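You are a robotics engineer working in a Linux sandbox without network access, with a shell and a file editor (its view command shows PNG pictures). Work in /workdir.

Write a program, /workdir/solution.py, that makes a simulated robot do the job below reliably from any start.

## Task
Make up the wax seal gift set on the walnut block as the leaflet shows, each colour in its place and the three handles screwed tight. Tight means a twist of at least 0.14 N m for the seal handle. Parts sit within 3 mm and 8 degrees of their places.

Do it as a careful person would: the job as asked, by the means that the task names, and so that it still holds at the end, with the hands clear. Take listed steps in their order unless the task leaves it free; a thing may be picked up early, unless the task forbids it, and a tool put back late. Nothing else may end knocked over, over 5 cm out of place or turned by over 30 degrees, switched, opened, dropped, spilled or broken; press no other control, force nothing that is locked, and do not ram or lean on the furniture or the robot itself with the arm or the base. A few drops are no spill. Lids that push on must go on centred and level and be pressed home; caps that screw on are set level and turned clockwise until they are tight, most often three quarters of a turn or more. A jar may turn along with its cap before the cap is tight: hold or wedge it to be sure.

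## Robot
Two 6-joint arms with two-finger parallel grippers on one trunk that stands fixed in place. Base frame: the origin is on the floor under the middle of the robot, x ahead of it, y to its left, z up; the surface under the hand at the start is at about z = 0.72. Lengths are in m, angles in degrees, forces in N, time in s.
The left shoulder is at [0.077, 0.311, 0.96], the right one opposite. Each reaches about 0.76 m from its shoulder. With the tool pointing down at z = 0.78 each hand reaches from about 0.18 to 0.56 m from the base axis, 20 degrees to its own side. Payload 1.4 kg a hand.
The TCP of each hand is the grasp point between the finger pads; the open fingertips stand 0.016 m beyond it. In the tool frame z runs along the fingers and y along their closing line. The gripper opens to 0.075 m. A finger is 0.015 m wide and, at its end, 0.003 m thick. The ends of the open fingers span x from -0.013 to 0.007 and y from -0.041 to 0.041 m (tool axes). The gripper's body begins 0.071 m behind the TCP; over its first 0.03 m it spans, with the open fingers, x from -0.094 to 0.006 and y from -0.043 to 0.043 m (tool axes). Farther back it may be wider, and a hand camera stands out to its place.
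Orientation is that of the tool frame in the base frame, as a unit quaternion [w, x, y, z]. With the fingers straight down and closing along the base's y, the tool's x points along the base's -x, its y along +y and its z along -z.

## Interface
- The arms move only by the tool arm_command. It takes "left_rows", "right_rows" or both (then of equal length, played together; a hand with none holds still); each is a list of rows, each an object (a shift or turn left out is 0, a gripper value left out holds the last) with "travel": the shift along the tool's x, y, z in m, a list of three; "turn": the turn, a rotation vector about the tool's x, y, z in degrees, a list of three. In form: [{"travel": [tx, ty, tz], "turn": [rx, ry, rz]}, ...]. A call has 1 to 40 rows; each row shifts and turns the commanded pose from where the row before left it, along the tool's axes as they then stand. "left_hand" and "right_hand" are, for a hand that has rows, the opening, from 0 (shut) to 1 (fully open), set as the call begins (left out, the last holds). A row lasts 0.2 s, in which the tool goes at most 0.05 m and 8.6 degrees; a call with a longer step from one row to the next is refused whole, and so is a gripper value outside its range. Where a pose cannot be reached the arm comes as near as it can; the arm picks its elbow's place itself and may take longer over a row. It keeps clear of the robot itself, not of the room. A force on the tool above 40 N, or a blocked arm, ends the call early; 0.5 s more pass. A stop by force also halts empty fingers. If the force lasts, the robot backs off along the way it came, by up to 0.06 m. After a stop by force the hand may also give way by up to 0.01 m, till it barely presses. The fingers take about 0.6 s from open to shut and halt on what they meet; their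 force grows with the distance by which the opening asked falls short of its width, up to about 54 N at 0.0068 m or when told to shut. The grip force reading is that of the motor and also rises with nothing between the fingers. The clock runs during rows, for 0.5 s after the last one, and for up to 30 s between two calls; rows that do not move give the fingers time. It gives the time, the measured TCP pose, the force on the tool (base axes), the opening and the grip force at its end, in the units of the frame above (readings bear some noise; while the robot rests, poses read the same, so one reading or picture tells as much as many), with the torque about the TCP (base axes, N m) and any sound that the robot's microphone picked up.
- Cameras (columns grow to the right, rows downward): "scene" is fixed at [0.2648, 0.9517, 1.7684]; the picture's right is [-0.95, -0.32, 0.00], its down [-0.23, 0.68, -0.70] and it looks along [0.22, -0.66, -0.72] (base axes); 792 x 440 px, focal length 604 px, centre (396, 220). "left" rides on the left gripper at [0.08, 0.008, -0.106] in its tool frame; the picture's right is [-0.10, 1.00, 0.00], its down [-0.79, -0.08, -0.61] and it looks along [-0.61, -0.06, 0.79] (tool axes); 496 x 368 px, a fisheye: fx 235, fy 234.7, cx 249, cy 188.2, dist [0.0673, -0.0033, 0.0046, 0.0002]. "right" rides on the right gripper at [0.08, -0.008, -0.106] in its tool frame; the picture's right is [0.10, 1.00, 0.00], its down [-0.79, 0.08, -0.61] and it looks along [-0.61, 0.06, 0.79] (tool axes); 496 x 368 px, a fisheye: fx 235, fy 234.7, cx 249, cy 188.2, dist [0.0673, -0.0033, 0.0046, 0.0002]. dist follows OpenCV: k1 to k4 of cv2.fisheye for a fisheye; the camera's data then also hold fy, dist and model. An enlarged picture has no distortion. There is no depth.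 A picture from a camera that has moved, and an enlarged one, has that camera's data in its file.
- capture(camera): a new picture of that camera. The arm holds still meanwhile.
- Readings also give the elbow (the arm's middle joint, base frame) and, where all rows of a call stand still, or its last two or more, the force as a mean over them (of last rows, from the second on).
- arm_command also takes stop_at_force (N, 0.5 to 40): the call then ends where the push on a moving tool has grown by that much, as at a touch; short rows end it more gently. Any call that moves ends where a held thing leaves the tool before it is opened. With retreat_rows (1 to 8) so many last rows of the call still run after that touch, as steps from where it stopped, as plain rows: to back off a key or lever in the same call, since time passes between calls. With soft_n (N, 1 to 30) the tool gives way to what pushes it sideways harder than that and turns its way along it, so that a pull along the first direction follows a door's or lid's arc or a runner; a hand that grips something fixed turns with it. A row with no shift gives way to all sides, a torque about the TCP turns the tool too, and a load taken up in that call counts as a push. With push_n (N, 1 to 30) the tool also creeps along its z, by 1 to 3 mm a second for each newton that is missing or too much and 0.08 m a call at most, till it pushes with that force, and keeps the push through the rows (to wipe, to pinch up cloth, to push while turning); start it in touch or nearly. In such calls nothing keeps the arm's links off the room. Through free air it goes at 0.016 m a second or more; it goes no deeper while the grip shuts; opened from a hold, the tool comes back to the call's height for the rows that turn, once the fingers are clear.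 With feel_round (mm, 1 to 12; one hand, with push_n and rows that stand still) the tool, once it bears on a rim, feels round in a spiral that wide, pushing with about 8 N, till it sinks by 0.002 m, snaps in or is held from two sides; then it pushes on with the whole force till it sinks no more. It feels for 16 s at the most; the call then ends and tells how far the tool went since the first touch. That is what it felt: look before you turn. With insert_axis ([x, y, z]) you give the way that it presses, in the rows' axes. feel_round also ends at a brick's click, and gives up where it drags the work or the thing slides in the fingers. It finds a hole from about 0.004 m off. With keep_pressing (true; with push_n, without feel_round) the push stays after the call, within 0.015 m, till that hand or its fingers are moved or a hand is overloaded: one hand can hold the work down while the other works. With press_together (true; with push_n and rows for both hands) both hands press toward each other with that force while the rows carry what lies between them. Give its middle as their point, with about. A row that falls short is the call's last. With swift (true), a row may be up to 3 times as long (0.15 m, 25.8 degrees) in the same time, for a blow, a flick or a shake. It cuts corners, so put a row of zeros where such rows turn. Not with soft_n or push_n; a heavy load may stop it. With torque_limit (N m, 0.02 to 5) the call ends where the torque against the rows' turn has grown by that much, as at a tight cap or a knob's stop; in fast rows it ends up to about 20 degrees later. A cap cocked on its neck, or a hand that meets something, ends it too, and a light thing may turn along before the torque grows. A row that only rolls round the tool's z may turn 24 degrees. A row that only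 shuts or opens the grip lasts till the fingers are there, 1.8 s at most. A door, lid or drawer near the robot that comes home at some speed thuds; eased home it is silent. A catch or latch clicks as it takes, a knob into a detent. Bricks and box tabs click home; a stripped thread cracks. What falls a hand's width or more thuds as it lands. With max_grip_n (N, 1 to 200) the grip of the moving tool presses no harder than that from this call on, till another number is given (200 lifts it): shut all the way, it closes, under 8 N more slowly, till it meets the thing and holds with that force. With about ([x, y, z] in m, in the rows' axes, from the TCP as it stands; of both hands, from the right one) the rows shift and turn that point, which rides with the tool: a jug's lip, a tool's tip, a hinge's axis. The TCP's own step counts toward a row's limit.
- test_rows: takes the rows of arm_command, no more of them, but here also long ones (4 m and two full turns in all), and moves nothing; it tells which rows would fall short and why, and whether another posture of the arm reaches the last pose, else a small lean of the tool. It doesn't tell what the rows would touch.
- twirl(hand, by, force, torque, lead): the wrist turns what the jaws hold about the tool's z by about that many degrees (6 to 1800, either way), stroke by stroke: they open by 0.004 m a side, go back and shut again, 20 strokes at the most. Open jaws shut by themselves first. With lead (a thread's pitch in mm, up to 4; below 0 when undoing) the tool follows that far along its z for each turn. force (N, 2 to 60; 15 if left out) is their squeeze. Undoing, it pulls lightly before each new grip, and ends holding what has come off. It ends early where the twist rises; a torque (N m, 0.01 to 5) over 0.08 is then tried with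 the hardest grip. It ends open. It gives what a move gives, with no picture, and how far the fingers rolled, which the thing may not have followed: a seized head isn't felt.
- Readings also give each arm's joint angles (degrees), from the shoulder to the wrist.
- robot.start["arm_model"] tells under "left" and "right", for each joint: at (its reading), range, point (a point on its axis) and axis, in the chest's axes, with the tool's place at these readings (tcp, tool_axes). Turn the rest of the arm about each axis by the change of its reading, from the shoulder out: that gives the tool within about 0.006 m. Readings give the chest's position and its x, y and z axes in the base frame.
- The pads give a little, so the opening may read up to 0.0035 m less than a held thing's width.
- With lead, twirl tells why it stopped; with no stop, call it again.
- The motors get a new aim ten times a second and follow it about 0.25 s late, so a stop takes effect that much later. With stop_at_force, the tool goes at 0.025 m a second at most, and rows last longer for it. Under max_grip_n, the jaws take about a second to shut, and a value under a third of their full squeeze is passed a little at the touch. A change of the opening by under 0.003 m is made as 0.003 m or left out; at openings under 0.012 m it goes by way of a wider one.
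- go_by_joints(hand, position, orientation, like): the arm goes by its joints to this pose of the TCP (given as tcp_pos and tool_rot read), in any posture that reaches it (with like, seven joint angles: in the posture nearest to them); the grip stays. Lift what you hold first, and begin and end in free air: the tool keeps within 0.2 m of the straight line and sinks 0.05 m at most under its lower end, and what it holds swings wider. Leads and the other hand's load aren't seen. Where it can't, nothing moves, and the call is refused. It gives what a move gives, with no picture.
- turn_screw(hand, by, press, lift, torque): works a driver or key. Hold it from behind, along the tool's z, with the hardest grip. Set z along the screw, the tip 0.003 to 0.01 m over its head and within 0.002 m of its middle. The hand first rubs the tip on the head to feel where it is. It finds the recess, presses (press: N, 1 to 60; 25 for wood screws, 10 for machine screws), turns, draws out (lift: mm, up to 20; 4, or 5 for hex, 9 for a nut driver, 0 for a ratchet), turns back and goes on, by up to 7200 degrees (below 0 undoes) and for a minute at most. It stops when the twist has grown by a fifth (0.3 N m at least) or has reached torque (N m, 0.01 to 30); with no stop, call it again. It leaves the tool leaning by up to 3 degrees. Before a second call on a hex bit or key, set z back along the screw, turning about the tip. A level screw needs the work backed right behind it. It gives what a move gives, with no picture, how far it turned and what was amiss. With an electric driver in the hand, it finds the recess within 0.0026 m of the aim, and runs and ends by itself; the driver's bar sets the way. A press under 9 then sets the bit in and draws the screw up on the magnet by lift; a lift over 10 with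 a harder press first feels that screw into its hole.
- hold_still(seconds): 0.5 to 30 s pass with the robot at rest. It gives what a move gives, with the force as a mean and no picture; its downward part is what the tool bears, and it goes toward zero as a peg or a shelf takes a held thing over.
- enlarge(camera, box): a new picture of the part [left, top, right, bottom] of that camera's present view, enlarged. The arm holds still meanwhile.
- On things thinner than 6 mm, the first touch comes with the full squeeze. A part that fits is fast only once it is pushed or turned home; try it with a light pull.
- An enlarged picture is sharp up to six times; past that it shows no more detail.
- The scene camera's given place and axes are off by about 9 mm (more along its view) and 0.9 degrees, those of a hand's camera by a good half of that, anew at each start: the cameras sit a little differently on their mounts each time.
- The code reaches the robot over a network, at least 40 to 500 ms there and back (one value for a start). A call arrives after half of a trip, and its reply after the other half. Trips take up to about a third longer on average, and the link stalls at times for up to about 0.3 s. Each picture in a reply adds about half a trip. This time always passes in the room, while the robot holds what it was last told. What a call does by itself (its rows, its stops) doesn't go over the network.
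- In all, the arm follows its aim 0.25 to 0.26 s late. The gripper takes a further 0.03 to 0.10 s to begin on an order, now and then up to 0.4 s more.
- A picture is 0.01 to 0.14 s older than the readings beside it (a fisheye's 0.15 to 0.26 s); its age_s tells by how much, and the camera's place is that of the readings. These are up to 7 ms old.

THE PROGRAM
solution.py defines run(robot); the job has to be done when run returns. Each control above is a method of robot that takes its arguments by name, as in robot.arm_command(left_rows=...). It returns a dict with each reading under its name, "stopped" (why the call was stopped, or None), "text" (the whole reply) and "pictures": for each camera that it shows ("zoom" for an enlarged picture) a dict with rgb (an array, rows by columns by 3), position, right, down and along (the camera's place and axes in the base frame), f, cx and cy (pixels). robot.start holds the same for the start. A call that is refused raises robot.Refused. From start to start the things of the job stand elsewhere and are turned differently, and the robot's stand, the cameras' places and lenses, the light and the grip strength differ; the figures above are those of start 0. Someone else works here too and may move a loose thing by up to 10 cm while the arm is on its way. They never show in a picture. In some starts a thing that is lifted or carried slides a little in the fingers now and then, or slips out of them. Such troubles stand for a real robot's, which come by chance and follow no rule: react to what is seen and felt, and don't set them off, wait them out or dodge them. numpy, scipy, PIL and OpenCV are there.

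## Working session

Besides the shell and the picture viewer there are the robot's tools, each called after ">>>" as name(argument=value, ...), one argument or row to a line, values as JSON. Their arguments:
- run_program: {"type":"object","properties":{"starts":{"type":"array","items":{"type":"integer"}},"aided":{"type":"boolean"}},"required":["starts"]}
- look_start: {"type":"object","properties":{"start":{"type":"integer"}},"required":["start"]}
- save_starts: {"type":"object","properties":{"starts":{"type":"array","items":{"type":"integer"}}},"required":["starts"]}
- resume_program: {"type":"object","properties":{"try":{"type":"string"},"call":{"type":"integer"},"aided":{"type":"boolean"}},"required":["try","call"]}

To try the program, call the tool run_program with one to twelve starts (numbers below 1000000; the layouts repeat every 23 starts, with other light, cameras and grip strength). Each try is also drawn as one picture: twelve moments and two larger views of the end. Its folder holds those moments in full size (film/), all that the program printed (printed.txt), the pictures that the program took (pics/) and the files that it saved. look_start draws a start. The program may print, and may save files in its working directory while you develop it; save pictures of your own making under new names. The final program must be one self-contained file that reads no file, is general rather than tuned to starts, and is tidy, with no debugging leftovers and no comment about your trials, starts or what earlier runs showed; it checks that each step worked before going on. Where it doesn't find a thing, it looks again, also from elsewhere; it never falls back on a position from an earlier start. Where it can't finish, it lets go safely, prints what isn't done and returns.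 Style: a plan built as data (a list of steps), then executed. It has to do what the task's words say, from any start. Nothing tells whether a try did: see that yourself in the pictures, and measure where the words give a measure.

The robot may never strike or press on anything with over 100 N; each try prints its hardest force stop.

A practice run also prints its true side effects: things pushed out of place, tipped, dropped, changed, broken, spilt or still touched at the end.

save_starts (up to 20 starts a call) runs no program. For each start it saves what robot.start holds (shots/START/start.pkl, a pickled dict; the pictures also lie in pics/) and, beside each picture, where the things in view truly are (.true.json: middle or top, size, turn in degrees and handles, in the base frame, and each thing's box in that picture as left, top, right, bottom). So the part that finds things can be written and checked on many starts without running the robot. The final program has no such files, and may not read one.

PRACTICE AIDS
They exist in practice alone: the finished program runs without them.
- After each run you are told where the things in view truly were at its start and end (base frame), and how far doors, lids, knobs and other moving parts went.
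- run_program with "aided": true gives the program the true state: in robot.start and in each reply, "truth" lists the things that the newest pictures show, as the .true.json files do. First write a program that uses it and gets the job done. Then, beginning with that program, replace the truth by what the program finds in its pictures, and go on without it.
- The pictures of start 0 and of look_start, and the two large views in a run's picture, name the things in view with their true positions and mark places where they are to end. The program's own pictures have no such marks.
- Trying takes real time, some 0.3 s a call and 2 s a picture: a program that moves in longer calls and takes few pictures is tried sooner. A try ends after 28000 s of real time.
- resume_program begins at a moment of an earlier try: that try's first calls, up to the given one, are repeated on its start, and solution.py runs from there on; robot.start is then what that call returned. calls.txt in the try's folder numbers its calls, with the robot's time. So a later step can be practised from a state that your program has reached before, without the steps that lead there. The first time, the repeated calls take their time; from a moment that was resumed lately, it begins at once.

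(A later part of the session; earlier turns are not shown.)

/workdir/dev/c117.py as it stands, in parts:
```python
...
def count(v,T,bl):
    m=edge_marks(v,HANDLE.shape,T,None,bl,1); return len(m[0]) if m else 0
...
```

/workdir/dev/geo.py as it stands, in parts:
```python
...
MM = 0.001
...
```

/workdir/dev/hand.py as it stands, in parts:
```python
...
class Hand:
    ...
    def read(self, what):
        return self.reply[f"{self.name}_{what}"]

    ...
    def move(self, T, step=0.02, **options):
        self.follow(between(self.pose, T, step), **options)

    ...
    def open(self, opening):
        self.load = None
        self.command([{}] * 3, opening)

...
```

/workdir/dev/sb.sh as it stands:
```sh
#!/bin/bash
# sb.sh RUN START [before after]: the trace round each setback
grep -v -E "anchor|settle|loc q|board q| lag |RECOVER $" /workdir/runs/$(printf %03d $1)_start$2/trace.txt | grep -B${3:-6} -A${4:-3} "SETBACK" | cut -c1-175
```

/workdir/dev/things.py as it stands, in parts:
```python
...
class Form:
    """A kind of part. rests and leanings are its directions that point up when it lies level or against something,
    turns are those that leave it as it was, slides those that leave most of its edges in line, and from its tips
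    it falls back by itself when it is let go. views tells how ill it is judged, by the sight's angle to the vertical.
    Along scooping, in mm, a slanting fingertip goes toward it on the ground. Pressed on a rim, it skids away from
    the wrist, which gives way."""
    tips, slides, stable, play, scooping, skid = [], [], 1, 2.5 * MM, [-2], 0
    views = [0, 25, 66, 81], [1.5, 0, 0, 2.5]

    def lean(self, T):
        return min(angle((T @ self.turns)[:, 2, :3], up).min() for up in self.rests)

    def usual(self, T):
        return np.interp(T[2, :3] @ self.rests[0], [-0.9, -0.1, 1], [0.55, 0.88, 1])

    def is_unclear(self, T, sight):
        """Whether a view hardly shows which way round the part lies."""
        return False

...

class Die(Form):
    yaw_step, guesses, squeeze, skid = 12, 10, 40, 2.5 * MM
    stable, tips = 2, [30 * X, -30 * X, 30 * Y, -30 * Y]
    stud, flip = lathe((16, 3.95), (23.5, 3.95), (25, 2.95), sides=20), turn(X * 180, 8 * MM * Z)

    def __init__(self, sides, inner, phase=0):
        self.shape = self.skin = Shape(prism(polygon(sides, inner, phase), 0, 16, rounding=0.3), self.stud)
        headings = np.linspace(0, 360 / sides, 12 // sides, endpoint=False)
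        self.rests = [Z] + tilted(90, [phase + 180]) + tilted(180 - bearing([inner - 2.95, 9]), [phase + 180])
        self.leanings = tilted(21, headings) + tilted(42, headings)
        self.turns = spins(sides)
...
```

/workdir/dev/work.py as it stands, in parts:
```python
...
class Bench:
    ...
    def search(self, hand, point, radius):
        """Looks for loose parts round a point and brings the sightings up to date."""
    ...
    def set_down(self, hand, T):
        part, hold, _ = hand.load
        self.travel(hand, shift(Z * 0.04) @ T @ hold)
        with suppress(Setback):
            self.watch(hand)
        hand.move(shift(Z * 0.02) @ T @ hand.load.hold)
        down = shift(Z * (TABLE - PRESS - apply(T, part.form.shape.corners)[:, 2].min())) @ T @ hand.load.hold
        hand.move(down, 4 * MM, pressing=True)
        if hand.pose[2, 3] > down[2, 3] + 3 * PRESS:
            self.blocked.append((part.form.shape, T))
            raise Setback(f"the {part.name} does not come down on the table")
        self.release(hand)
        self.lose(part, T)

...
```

>>> run_program(
  starts=[1,5,17,9],
  aided=true,
)

```text
start 1: the program ran to its end; ended at 1245 s after 729 calls; force stops 0; side effects: none; picture: runs/058_start1/film.png
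truly, at the start (base frame, m): square seal die middle [0.631, -0.363, 0.732], turned 136.0 degrees; hexagonal seal die middle [0.61, -0.279, 0.741], turned 50.0 degrees; triangular seal die middle [0.489, -0.151, 0.741], turned 179.0 degrees; sealing wax stick middle [0.498, 0.31, 0.736], turned -87.0 degrees; sealing wax stick middle [0.562, 0.378, 0.736], turned -173.0 degrees; sealing wax stick middle [0.442, 0.223, 0.736], turned -170.0 degrees; sealing wax stick middle [0.378, 0.399, 0.727], turned -4.0 degrees; tea light middle [0.546, 0.237, 0.737], turned 45.0 degrees; seal handle middle [0.389, -0.137, 0.738], turned 148.0 degrees; seal handle middle [0.377, -0.281, 0.734], turned -155.0 degrees; seal handle middle [0.499, -0.348, 0.738], turned -130.0 degrees; folded blue t-shirt middle [0.29, -0.747, 0.751], turned -89.0 degrees; round stamp middle [0.46, -0.67, 0.736], turned -90.0 degrees; walnut gift block middle [0.515, 0.025, 0.738], turned -90.0 degrees; seal set kit board middle [0.515, 0.025, 0.732], turned -90.0 degrees; folded blue t-shirt middle [0.294, -0.754, 0.73], turned -91.0 degrees
truly, at the end (base frame, m): square seal die middle [0.278, -0.155, 0.732], turned -24.0 degrees; hexagonal seal die middle [0.289, -0.083, 0.733], turned 20.0 degrees; triangular seal die middle [0.319, 0.361, 0.727], turned -3.0 degrees; sealing wax stick middle [0.498, 0.31, 0.736], turned -87.0 degrees; sealing wax stick middle [0.562, 0.378, 0.736], turned -173.0 degrees; sealing wax stick middle [0.442, 0.223, 0.736], turned -170.0 degrees; sealing wax stick middle [0.378, 0.399, 0.727], turned -4.0 degrees; tea light middle [0.546, 0.237, 0.737], turned 45.0 degrees; seal handle middle [0.389, -0.137, 0.738], turned 148.0 degrees; seal handle middle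 [0.377, -0.281, 0.734], turned -155.0 degrees; seal handle middle [0.499, -0.348, 0.738], turned -131.0 degrees; round stamp middle [0.46, -0.67, 0.736], turned -90.0 degrees; folded blue t-shirt middle [0.29, -0.747, 0.751], turned -89.0 degrees; folded blue t-shirt middle [0.294, -0.754, 0.73], turned -91.0 degrees
Setback on the way to on its side: square die 2: the square die has slipped
Setback on the way to on its side: square die 7: the square die has slipped
Setback on the way to on its side: square die 7: the square die has slipped
Not done: on its side: square die 7

start 5: the program ran to its end; ended at 1321 s after 815 calls; force stops 0; side effects: none; picture: runs/058_start5/film.png
truly, at the start (base frame, m): square seal die middle [0.628, -0.286, 0.741], turned -38.0 degrees; hexagonal seal die middle [0.614, -0.364, 0.741], turned -111.0 degrees; triangular seal die middle [0.509, -0.332, 0.741], turned 164.0 degrees; sealing wax stick middle [0.46, 0.315, 0.727], turned -84.0 degrees; sealing wax stick middle [0.594, 0.301, 0.735], turned -53.0 degrees; sealing wax stick middle [0.426, 0.079, 0.736], turned -87.0 degrees; sealing wax stick middle [0.492, 0.213, 0.736], turned -29.0 degrees; tea light middle [0.376, 0.186, 0.728], turned -57.0 degrees; seal handle middle [0.602, -0.296, 0.741], turned -161.0 degrees; seal handle middle [0.389, -0.306, 0.738], turned 119.0 degrees; seal handle middle [0.464, -0.417, 0.741], turned -104.0 degrees; folded blue t-shirt middle [0.29, -0.847, 0.751], turned -89.0 degrees; round stamp middle [0.46, -0.77, 0.736], turned -90.0 degrees; folded blue t-shirt middle [0.294, -0.854, 0.73], turned -91.0 degrees; embossing roller carrier plate middle [0.66, 0.715, 0.865], slid to 0.0 (shut 0.0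, open 0.25)
truly, at the end (base frame, m): square seal die middle [0.323, 0.075, 0.732], turned -143.0 degrees; hexagonal seal die middle [0.325, -0.111, 0.733], turned -172.0 degrees; triangular seal die middle [0.318, 0.334, 0.727], turned -71.0 degrees; sealing wax stick middle [0.46, 0.315, 0.727], turned -84.0 degrees; sealing wax stick middle [0.594, 0.301, 0.735], turned -53.0 degrees; sealing wax stick middle [0.426, 0.079, 0.736], turned -87.0 degrees; sealing wax stick middle [0.492, 0.213, 0.736], turned -29.0 degrees; tea light middle [0.376, 0.186, 0.728], turned -57.0 degrees; seal handle middle [0.602, -0.296, 0.741], turned -160.0 degrees; seal handle middle [0.389, -0.306, 0.738], turned 119.0 degrees; seal handle middle [0.465, -0.417, 0.741], turned -104.0 degrees; round stamp middle [0.46, -0.77, 0.736], turned -90.0 degrees
truly, parts that move: embossing roller carrier plate slides from 0 (shut) to 250 (open) mm: 0 at the start, 0 to 0 on the way, 0 at the end
Setback on the way to on its side: hexagonal die 8: the hexagonal die has slipped

start 17: the program ran to its end; ended at 1236 s after 768 calls; force stops 1, the hardest at 45 N; side effects: none; picture: runs/058_start17/film.png
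truly, at the start (base frame, m): square seal die middle [0.403, -0.121, 0.741], turned 28.0 degrees; hexagonal seal die middle [0.381, -0.298, 0.732], turned -17.0 degrees; triangular seal die middle [0.458, -0.315, 0.732], turned 100.0 degrees; sealing wax stick middle [0.43, 0.366, 0.736], turned -130.0 degrees; sealing wax stick middle [0.383, 0.151, 0.734], turned 149.0 degrees; sealing wax stick middle [0.508, 0.462, 0.733], turned 132.0 degrees; sealing wax stick middle [0.377, 0.463, 0.727], turned -85.0 degrees; tea light middle [0.611, 0.392, 0.737], turned 40.0 degrees; seal handle middle [0.292, -0.17, 0.732], turned 151.0 degrees; seal handle middle [0.484, -0.187, 0.741], turned -158.0 degrees; seal handle middle [0.655, -0.222, 0.732], turned 87.0 degrees; folded blue t-shirt middle [0.29, -0.697, 0.751], turned -89.0 degrees; folded blue t-shirt middle [0.294, -0.704, 0.73], turned -91.0 degrees; round stamp middle [0.46, -0.62, 0.736], turned -90.0 degrees
truly, at the end (base frame, m): square seal die middle [0.291, 0.261, 0.732], turned -177.0 degrees; hexagonal seal die middle [0.296, 0.097, 0.733], turned -127.0 degrees; triangular seal die middle [0.33, -0.287, 0.735], turned -6.0 degrees; sealing wax stick middle [0.43, 0.366, 0.736], turned -130.0 degrees; sealing wax stick middle [0.383, 0.151, 0.734], turned 149.0 degrees; sealing wax stick middle [0.508, 0.462, 0.733], turned 132.0 degrees; sealing wax stick middle [0.377, 0.463, 0.727], turned -85.0 degrees; tea light middle [0.611, 0.392, 0.737], turned 40.0 degrees; seal handle middle [0.292, -0.17, 0.732], turned 151.0 degrees; seal handle middle [0.484, -0.187, 0.741], turned -158.0 degrees; seal handle middle [0.655, -0.222, 0.732], turned 87.0 degrees; round stamp middle [0.46, -0.62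, 0.736], turned -90.0 degrees; folded blue t-shirt middle [0.29, -0.697, 0.751], turned -89.0 degrees; folded blue t-shirt middle [0.294, -0.704, 0.73], turned -91.0 degrees
Setback on the way to on its side: triangular die 13: the right arm was stopped: stopped in row 7 (right hand): the force on the tool passed its limit at 45 N (the readings are from after the stop); the commanded pose is now the measured one

start 9: the program ran to its end; ended at 1302 s after 758 calls; force stops 0; side effects: none; picture: runs/058_start9/film.png
truly, at the start (base frame, m): square seal die middle [0.613, -0.263, 0.741], turned 133.0 degrees; hexagonal seal die middle [0.428, -0.148, 0.741], turned -24.0 degrees; triangular seal die middle [0.371, 0.122, 0.732], turned 66.0 degrees; sealing wax stick middle [0.53, 0.33, 0.736], turned -92.0 degrees; sealing wax stick middle [0.382, 0.199, 0.734], turned 32.0 degrees; sealing wax stick middle [0.375, 0.401, 0.726], turned 40.0 degrees; sealing wax stick middle [0.467, 0.392, 0.736], turned 145.0 degrees; tea light middle [0.56, 0.375, 0.737], turned -84.0 degrees; seal handle middle [0.503, -0.245, 0.743], turned -175.0 degrees; seal handle middle [0.488, -0.156, 0.741], turned -23.0 degrees; seal handle middle [0.737, -0.053, 0.732], turned 7.0 degrees; walnut gift block middle [0.515, 0.025, 0.738], turned -90.0 degrees; seal set kit board middle [0.515, 0.025, 0.732], turned -90.0 degrees; folded blue t-shirt middle [0.29, -0.747, 0.751], turned -89.0 degrees; round stamp middle [0.46, -0.67, 0.736], turned -90.0 degrees; folded blue t-shirt middle [0.294, -0.754, 0.73], turned -91.0 degrees
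truly, at the end (base frame, m): square seal die middle [0.328, 0.014, 0.732], turned -70.0 degrees; hexagonal seal die middle [0.313, -0.38, 0.733], turned 141.0 degrees; triangular seal die middle [0.313, -0.156, 0.735], turned 179.0 degrees; sealing wax stick middle [0.53, 0.33, 0.736], turned -92.0 degrees; sealing wax stick middle [0.374, 0.191, 0.726], turned 14.0 degrees; sealing wax stick middle [0.375, 0.401, 0.726], turned 40.0 degrees; sealing wax stick middle [0.467, 0.392, 0.736], turned 145.0 degrees; tea light middle [0.56, 0.375, 0.737], turned -84.0 degrees; seal handle middle [0.503, -0.241, 0.743], turned 99.0 degrees; seal handle middle [0.488, -0.156, 0.741], turned -23.0 degrees; seal handle middle [0.737, -0.053, 0.732], turned 7.0 degrees; folded blue t-shirt middle [0.29, -0.747, 0.751], turned -89.0 degrees; round stamp middle [0.46, -0.67, 0.736], turned -90.0 degrees; folded blue t-shirt middle [0.294, -0.754, 0.73], turned -91.0 degrees
Setback on the way to on its side: square die 0: the square die does not come down on the table
```

```bash
cd /workdir/dev; cat > c124.py <<'E'
import glob,re,sys,collections
C=collections.defaultdict(lambda:[0,0,0])
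for d in sorted(glob.glob('/workdir/runs/%03d_start*'%int(sys.argv[1]))):
    L=open(d+'/trace.txt').read().split('\n'); step=see=take=None
    for i,l in enumerate(L):
        if ' STEP ' in l: step=l
        elif ' see ' in l: see=l
        elif ' take ' in l: take=l; stop=False
        elif 'force on the tool changed' in l: stop=True
        elif ' shut ' in l and take and ' w8 ' in take:
            m=re.search(r'(square|hexagonal|triangula)',step)
            ts=re.findall(r'%s\w* ?\w* ?([0-9.]+) \[([^]]*)\] t(\d+)'%m.group(1),see)
            if not ts: continue
            t=int(max(ts)[2]); bad='missed' in ' '.join(L[i+1:i+3]) or 'left the tool' in L[i+1]
            k=(m.group(1),'side' if 60<t<120 else 'up'); C[k][0]+=1; C[k][1]+=bad; C[k][2]+=stop
            take=None
for k in sorted(C): print(k,C[k])
E
python3 c124.py 58; for s in 1 5 17 9; do echo "== $s"; ./sb.sh 58 $s 9 2; done
```

```text
('hexagonal', 'side') [11, 0, 0]
('hexagonal', 'up') [7, 1, 0]
('square', 'side') [31, 0, 2]
('square', 'up') [10, 0, 0]
('triangula', 'side') [13, 0, 0]
('triangula', 'up') [6, 0, 0]
== 1
161  287 STEP 4 on its side: square die 2 cpu 54
165  294    see square di 0.73 [-262 -322  -15] t90 TRUE[ 0  0 -1] t90
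168  297    see square di 0.48 [-263 -322  -15] t90 TRUE[ 1  0 -1] t90
168  297  take right  cost 1.2 w8 open17 lean40 roll1 skew0 room35
172  306    see square di 0.52 [-264 -324  -15] t91 TRUE[ 2  2 -1] t90
172  306  take right  cost -0.3 w8 open17 lean41 roll2 skew0 room35
179  316   shut w6.5 g49.0 F [0.6, -1.7, 4.7]
183  319    fit square die q0.59 at [-264.6 -308.9   26.4] t99.6 moved [8.6 3.9 0.5] [-0.9  2.8 -1. ] TRUE[ 2 -1  1] t90
185  326   ! right F [ 2.2  0.4 -1.6] stopped in row 6 (right hand): the held thing left the tool; the commanded pose is now the measured one stopped in row 6 (right hand): th
185  326 SETBACK the square die has slipped
188  330 STEP 4 on its side: square die 2 cpu 59
191  335    see pink hand 0.43 [-144 -310  -12] t96 TRUE[ 6  4 -2] t94; square di 0.59 [-314 -370  -15] t88 TRUE[ 2  1 -1] t90
--
379  654    see square di 0.66 [-247  -87  -14] t88 TRUE[ 1 -2 -2] t90; hexagonal 0.25 [-152 -163  -15] t90
379  654  take left  cost 4.3 w8 open17 lean38 roll-3 skew0 room32
384  671    see square di 0.45 [-247  -94  -15] t91 TRUE[ 1  5 -1] t90
384  671  take left  cost 1.2 w8 open17 lean41 roll-2 skew0 room32
392  682   shut w6.5 g46.6 F [-1.6, 2.2, 4.5]
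395  684    fit square die q0.51 at [-255.3 -105.4   28.6] t90.9 moved [-0.4 -1.1 -0.4] [-0.4 -0.2  0.7] TRUE[ 1  5 -4] t90
395  684    fit square die q0.51 at [-255.3 -105.4   28.6] t91.0 moved [-0.5 -1.  -0.4] [-0.4 -0.3  0.7] TRUE[ 1  5 -4] t90
395  684    fit square die q0.51 at [-255.3 -105.4   28.6] t90.9 chosen TRUE[ 1  5 -4] t90
396  688   ! left F [-0.1  0.   0. ] stopped in row 10 (left hand): the held thing left the tool; the commanded pose is now the measured one stopped in row 10 (left hand): the
396  688 SETBACK the square die has slipped
400  693 STEP 9 on its side: square die 7 cpu 114
405  704    see pink hand 0.37 [-140 -307  -12] t95; teal hand 0.87 [-126 -161   -9] t75 TRUE[ 0 -1 -1] t75; square di 0.59 [-216 -151  -15] t1 TRUE[ 2 -1 -1] t0; triangula 0.
--
408  710  take left  cost 1.9 w8 open17 lean48 roll1 skew0 room17
414  724    see pink hand 0.32 [-135 -336  -12] t94; teal hand 0.54 [-124 -174   -8] t75 TRUE[-2 12 -2] t75; square di 0.46 [-303 -215  -15] t1 TRUE[ 7 19 -1] t0
414  724  take right  cost 1.3 w8 open17 lean30 roll1 skew0 room18
421  743    see square di 0.79 [-298 -195  -15] t2 TRUE[ 2 -1 -1] t0
421  743  take right  cost -2.0 w8 open17 lean42 roll-1 skew0 room27
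427  752   shut w6.5 g47.0 F [0.3, -0.7, 1.0]
430  754    fit square die q0.80 at [-296.  -195.8   15.8] t2.7 moved [0.5 0.1 0.4] [ 0.7 -1.  -0.8] TRUE[ 0 -1 -1] t1
430  754  put False [-162.2  104.4  -19. ] r[-23.5 -23.5  87.8]
431  757   ! right F [-2.   0.4  2.9] stopped in row 7 (right hand): the held thing left the tool; the commanded pose is now the measured one stopped in row 7 (right hand): th
431  757 SETBACK the square die has slipped
434  760 STEP 10 on its side: hexagonal die 8 cpu 124
437  767    see hexagonal 0.66 [  95 -304   -6] t0 TRUE[ 0  0 -1] t0
== 5
451  753  put False [-181.8  -52.2  -27.5] r[ 0.  0. 20.]
455  765    fit hexagonal die q0.65 at [-179.8  -54.7   12.7] t1.2 moved [-0.  -0.1 -0.1] [ 0.  -0.1  0.1] TRUE[ 0 -2  0] t1
460  771   pressed [1.4 1.  3.7] [ 0.3  0.2 -0.2] F [-1.5, -4.3, 10.5] M [-0.04, -0.06, 0.01] w6.3
466  781    see hexagonal 0.72 [-181  -53  -14] t2 TRUE[ 1  0 -2] t0
466  781  take left  cost 2.3 w8 open17 lean48 roll0 skew0 room22
471  796    see pink hand 0.27 [-126 -235   -9] t75; hexagonal 0.62 [-180  -59  -15] t1 TRUE[ 0  6 -1] t0; yellow ha 0.19 [ -51 -343   -7] t84
471  796  take left  cost 3.9 w8 open17 lean51 roll1 skew0 room22
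478  807   shut w6.3 g51.1 F [-0.9, 0.7, 0.4]
479  808   ! left F [-0.1 -0.6 -1.7] stopped in row 4 (left hand): the held thing left the tool; the commanded pose is now the measured one stopped in row 4 (left hand): the h
479  808 SETBACK the hexagonal die has slipped
482  812 STEP 10 on its side: hexagonal die 8 cpu 158
488  824    see hexagonal 0.71 [-183  -51  -14] t2 TRUE[ 0  0 -2] t0
== 17
648 1038    see triangula 0.59 [-196 -342  -17] t90 TRUE[2 0 4] t90
648 1038  take right  cost 1.3 w8 open17 lean40 roll1 skew0 room28
651 1047    see teal hand 0.41 [-223 -244  -16] t83 TRUE[ 0 -1  0] t83; triangula 0.55 [-193 -342  -18] t90 TRUE[-1  0  5] t90
651 1047  take right  cost -0.2 w8 open17 lean40 roll1 skew0 room29
656 1054   ! right F [-2.1 -7.5 10.5]  
658 1057   shut w6.2 g47.9 F [-3.5, -4.4, 10.2]
661 1059    fit triangular die q0.69 at [-190.2 -327.3   25.4] t90.1 moved [0.6 0.  0.8] [0.3 3.8 1.6] TRUE[-1  0  3] t90
664 1063    fit triangular die q0.68 at [-171.7 -403.9   20.5] t89.4 moved [-0.   0.  -0.1] [ 0. -0. -0.] TRUE[0 2 4] t90
667 1067   ! right F [-0.5 -1.6  8.1] stopped in row 7 (right hand): the force on the tool passed its limit at 45 N (the readings are from after the stop); the commanded pose 
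667 1067 SETBACK the right arm was stopped: stopped in row 7 (right hand): the force on the tool passed its limit at 45 N (the readings are from after the stop); the commanded
669 1069  put False [-194.7  -72.6  -15. ] r[ 27.1  32.3 155.1]
673 1083    fit triangular die q0.66 at [-195.3  -71.9   24.7] t30.3 moved [ 0.2  0.2 -0.2] [-0. -0.  0.] TRUE[ 3 -6 -3] t30
== 9
144  282   shut w6.4 g46.9 F [0.5, 1.7, 1.7]
147  285    fit square die q0.74 at [-193.1  295.1   13.5] t10.0 moved [9.8 3.8 0.6] [ 0.1 -0.2 -3.2] TRUE[-1  0  2] t0
147  285  put True [-167.2  269.6  -15.5] r[-50.2 -79.5 -50.2]
148  289   ! left F [ 0.6  1.1 -0.7]  left hand out of reach, approached as far as the arm can: row 15 (row 15: the arm would meet the robot's body; short by 0.001 m and 3.0 d
149  290   ! left F [ 1.3  0.9 -2.1]  left hand out of reach, approached as far as the arm can: row 3 (row 3: the arm would meet the robot's body; short by 0.001 m and 4.0 deg
151  291    fit square die q0.74 at [-237.1  282.1   27.1] t43.0 moved [ 0.8  1.9 -1.4] [ 0.5 -0.9 -0.8] TRUE[-1  2  3] t36
152  293   ! left F [ 1.5  0.8 -1.6]  left hand out of reach, approached as far as the arm can: row 2 (row 2: the arm would meet the robot's body; short by 0.0 m and 3.0 degre
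154  294   ! left F [ 0.6  1.7 -1.6]  left hand out of reach, approached as far as the arm can: row 2 (row 2: the arm would meet the robot's body; short by 0.001 m and 4.0 deg
155  295   pressed [-44.6  -1.2  62.8] [  22.8  -74.5 -108.9] F [0.0, 2.2, -2.5] M [0.0, -0.04, -0.02] w6.4
155  295 SETBACK the square die does not come down on the table
156  298   ! left F [-0.8  0.2 -1.7]  left hand out of reach, approached as far as the arm can: row 10 (row 10: joint 6 at its end (1 is at the shoulder); short by 0.006 m and
157  299  put False [-191.2  -18.8  -19. ] r[ 15.7 -27.2  58.6]
```

```bash
cd /workdir/dev; python3 - <<'E'
def sub(f,a,b):
    s=open(f).read(); assert s.count(a)==1,(f,a,s.count(a)); open(f,'w').write(s.replace(a,b))
sub('work.py',"        hand.move(down, 4 * MM, pressing=True)\n","        hand.move(down, 4 * MM, stop_at_force=20, pressing=True)\n")
sub('things.py','''    """A kind of part. rests and leanings are its directions that point up when it lies level or against something,
    turns are those that leave it as it was, slides those that leave most of its edges in line, and from its tips
    it falls back by itself when it is let go. views tells how ill it is judged, by the sight's angle to the vertical.
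    Along scooping, in mm, a slanting fingertip goes toward it on the ground. Pressed on a rim, it skids away from
    the wrist, which gives way."""
''','''    """A kind of part.

    rests, leanings: its directions that point up when it lies freely, or against something
    stable: how many of the rests it may be set down in
    turns, slides: motions that leave it as it was, or most of its edges in line
    tips: tilts from which it falls back by itself when it is let go
    views: how ill it is judged, by the sight's angle to the vertical
    scooping: the way, in mm, that a slanting fingertip goes toward it on the ground
    skid: how far it slides away from the wrist, which gives way, when it is pressed on a rim"""
''')
sub('things.py','''class Die(Form):
''','''class Die(Form):
    """A die stands, lies on a side, or lies upside down on an edge and its stud."""
''')
E
python3 build.py final; mkdir -p old/v059; cp geo.py vis.py things.py hand.py see.py plan.py work.py job.py old/v059/; cp ../solution.py old/final059.py; diff old/final053.py old/final059.py; wc ../solution.py; python3 -m pyflakes ../solution.py 2>&1 | head; awk 'length>135' ../solution.py | wc -l
```

```text
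474,478c474,482
<     """A kind of part. rests and leanings are its directions that point up when it lies level or against something,
<     turns are those that leave it as it was, slides those that leave most of its edges in line, and from its tips
<     it falls back by itself when it is let go. views tells how ill it is judged, by the sight's angle to the vertical.
<     Along scooping, in mm, a slanting fingertip goes toward it on the ground. Pressed on a rim, it skids away from
<     the wrist, which gives way."""
---
>     """A kind of part.
> 
>     rests, leanings: its directions that point up when it lies freely, or against something
>     stable: how many of the rests it may be set down in
>     turns, slides: motions that leave it as it was, or most of its edges in line
>     tips: tilts from which it falls back by itself when it is let go
>     views: how ill it is judged, by the sight's angle to the vertical
>     scooping: the way, in mm, that a slanting fingertip goes toward it on the ground
>     skid: how far it slides away from the wrist, which gives way, when it is pressed on a rim"""
483c487
<         return min(angle(T[2, :3], up) for up in self.rests)
---
>         return min(angle((T @ self.turns)[:, 2, :3], up).min() for up in self.rests)
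491a496,499
>     def is_blank(self, view, T):
>         """Whether a picture shows a smooth face where, one way round, the part would have a stud."""
>         return False
> 
495a504,507
>     def berth(self, T, width):
>         """A level shift that keeps the fingertips off the part on their way down to a grip of this width."""
>         return np.zeros(3)
> 
526a539
>     """A die stands, lies on a side, or lies upside down on an edge and its stud."""
528a542
>     stud, flip = lathe((16, 3.95), (23.5, 3.95), (25, 2.95), sides=20), turn(X * 180, 8 * MM * Z)
531,532c545
<         stud = lathe((16, 3.95), (23.5, 3.95), (25, 2.95), sides=20)
<         self.shape = self.skin = Shape(prism(polygon(sides, inner, phase), 0, 16, rounding=0.3), stud)
---
>         self.shape = self.skin = Shape(prism(polygon(sides, inner, phase), 0, 16, rounding=0.3), self.stud)
534,535c547,548
<         self.rests = [Z] + tilted(90, [phase + 180])
<         self.leanings = tilted(21, headings) + tilted(42, headings) + tilted(150, headings[::2])
---
>         self.rests = [Z] + tilted(90, [phase + 180]) + tilted(180 - bearing([inner - 2.95, 9]), [phase + 180])
>         self.leanings = tilted(21, headings) + tilted(42, headings)
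549a563,570
>     def is_blank(self, view, T):
>         facing = unit(view.eye - apply(T, self.shape.middle)) @ T[:3, 2]
>         bright = view.tone[silhouette(view, [(Shape(self.stud), T if facing > 0 else T @ self.flip)]) > 0, 0]
>         return abs(facing) > 0.4 and len(bright) > 100 and np.ptp(np.percentile(bright, [5, 95])) < 0.2
> 
>     def berth(self, T, width):
>         return 5 * MM * T[:3, 2] * [1, 1, 0] * (width < 10 * MM and T[2, 2] < 0.5)
> 
986a1008,1010
>     blank = distance < CLOSE and form.is_blank(view, T)
>     if blank and sight @ T[:3, 2] < 0:
>         return judge(view, part, T @ form.flip, like, clear, blockers)
996c1020
<     return Sighting(part, T, edges * colour * np.sqrt(whole) * footing * form.usual(T), distance)
---
>     return Sighting(part, T, edges * colour * np.sqrt(whole) * footing * (1 if blank else form.usual(T)), distance)
1700c1724,1725
<         hand.move(hovering(grip, 24 * MM), opening=take.opening)
---
>         berth = part.form.berth(seen.pose, take.width)
>         hand.move(hovering(shift(berth) @ grip, 24 * MM), opening=take.opening)
1704c1729,1731
<             hand.move(grip, 5 * MM, stop_at_force=10)
---
>             hand.move(shift(berth) @ grip, 5 * MM, stop_at_force=10)
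>         if berth.any():
>             hand.move(shift(-0.4 * berth) @ grip, 2 * MM)
1730c1757
<         hand.move(down, 4 * MM, pressing=True)
---
>         hand.move(down, 4 * MM, stop_at_force=20, pressing=True)
  2010  13338 102725 ../solution.py
python3.13: No module named pyflakes
0
```

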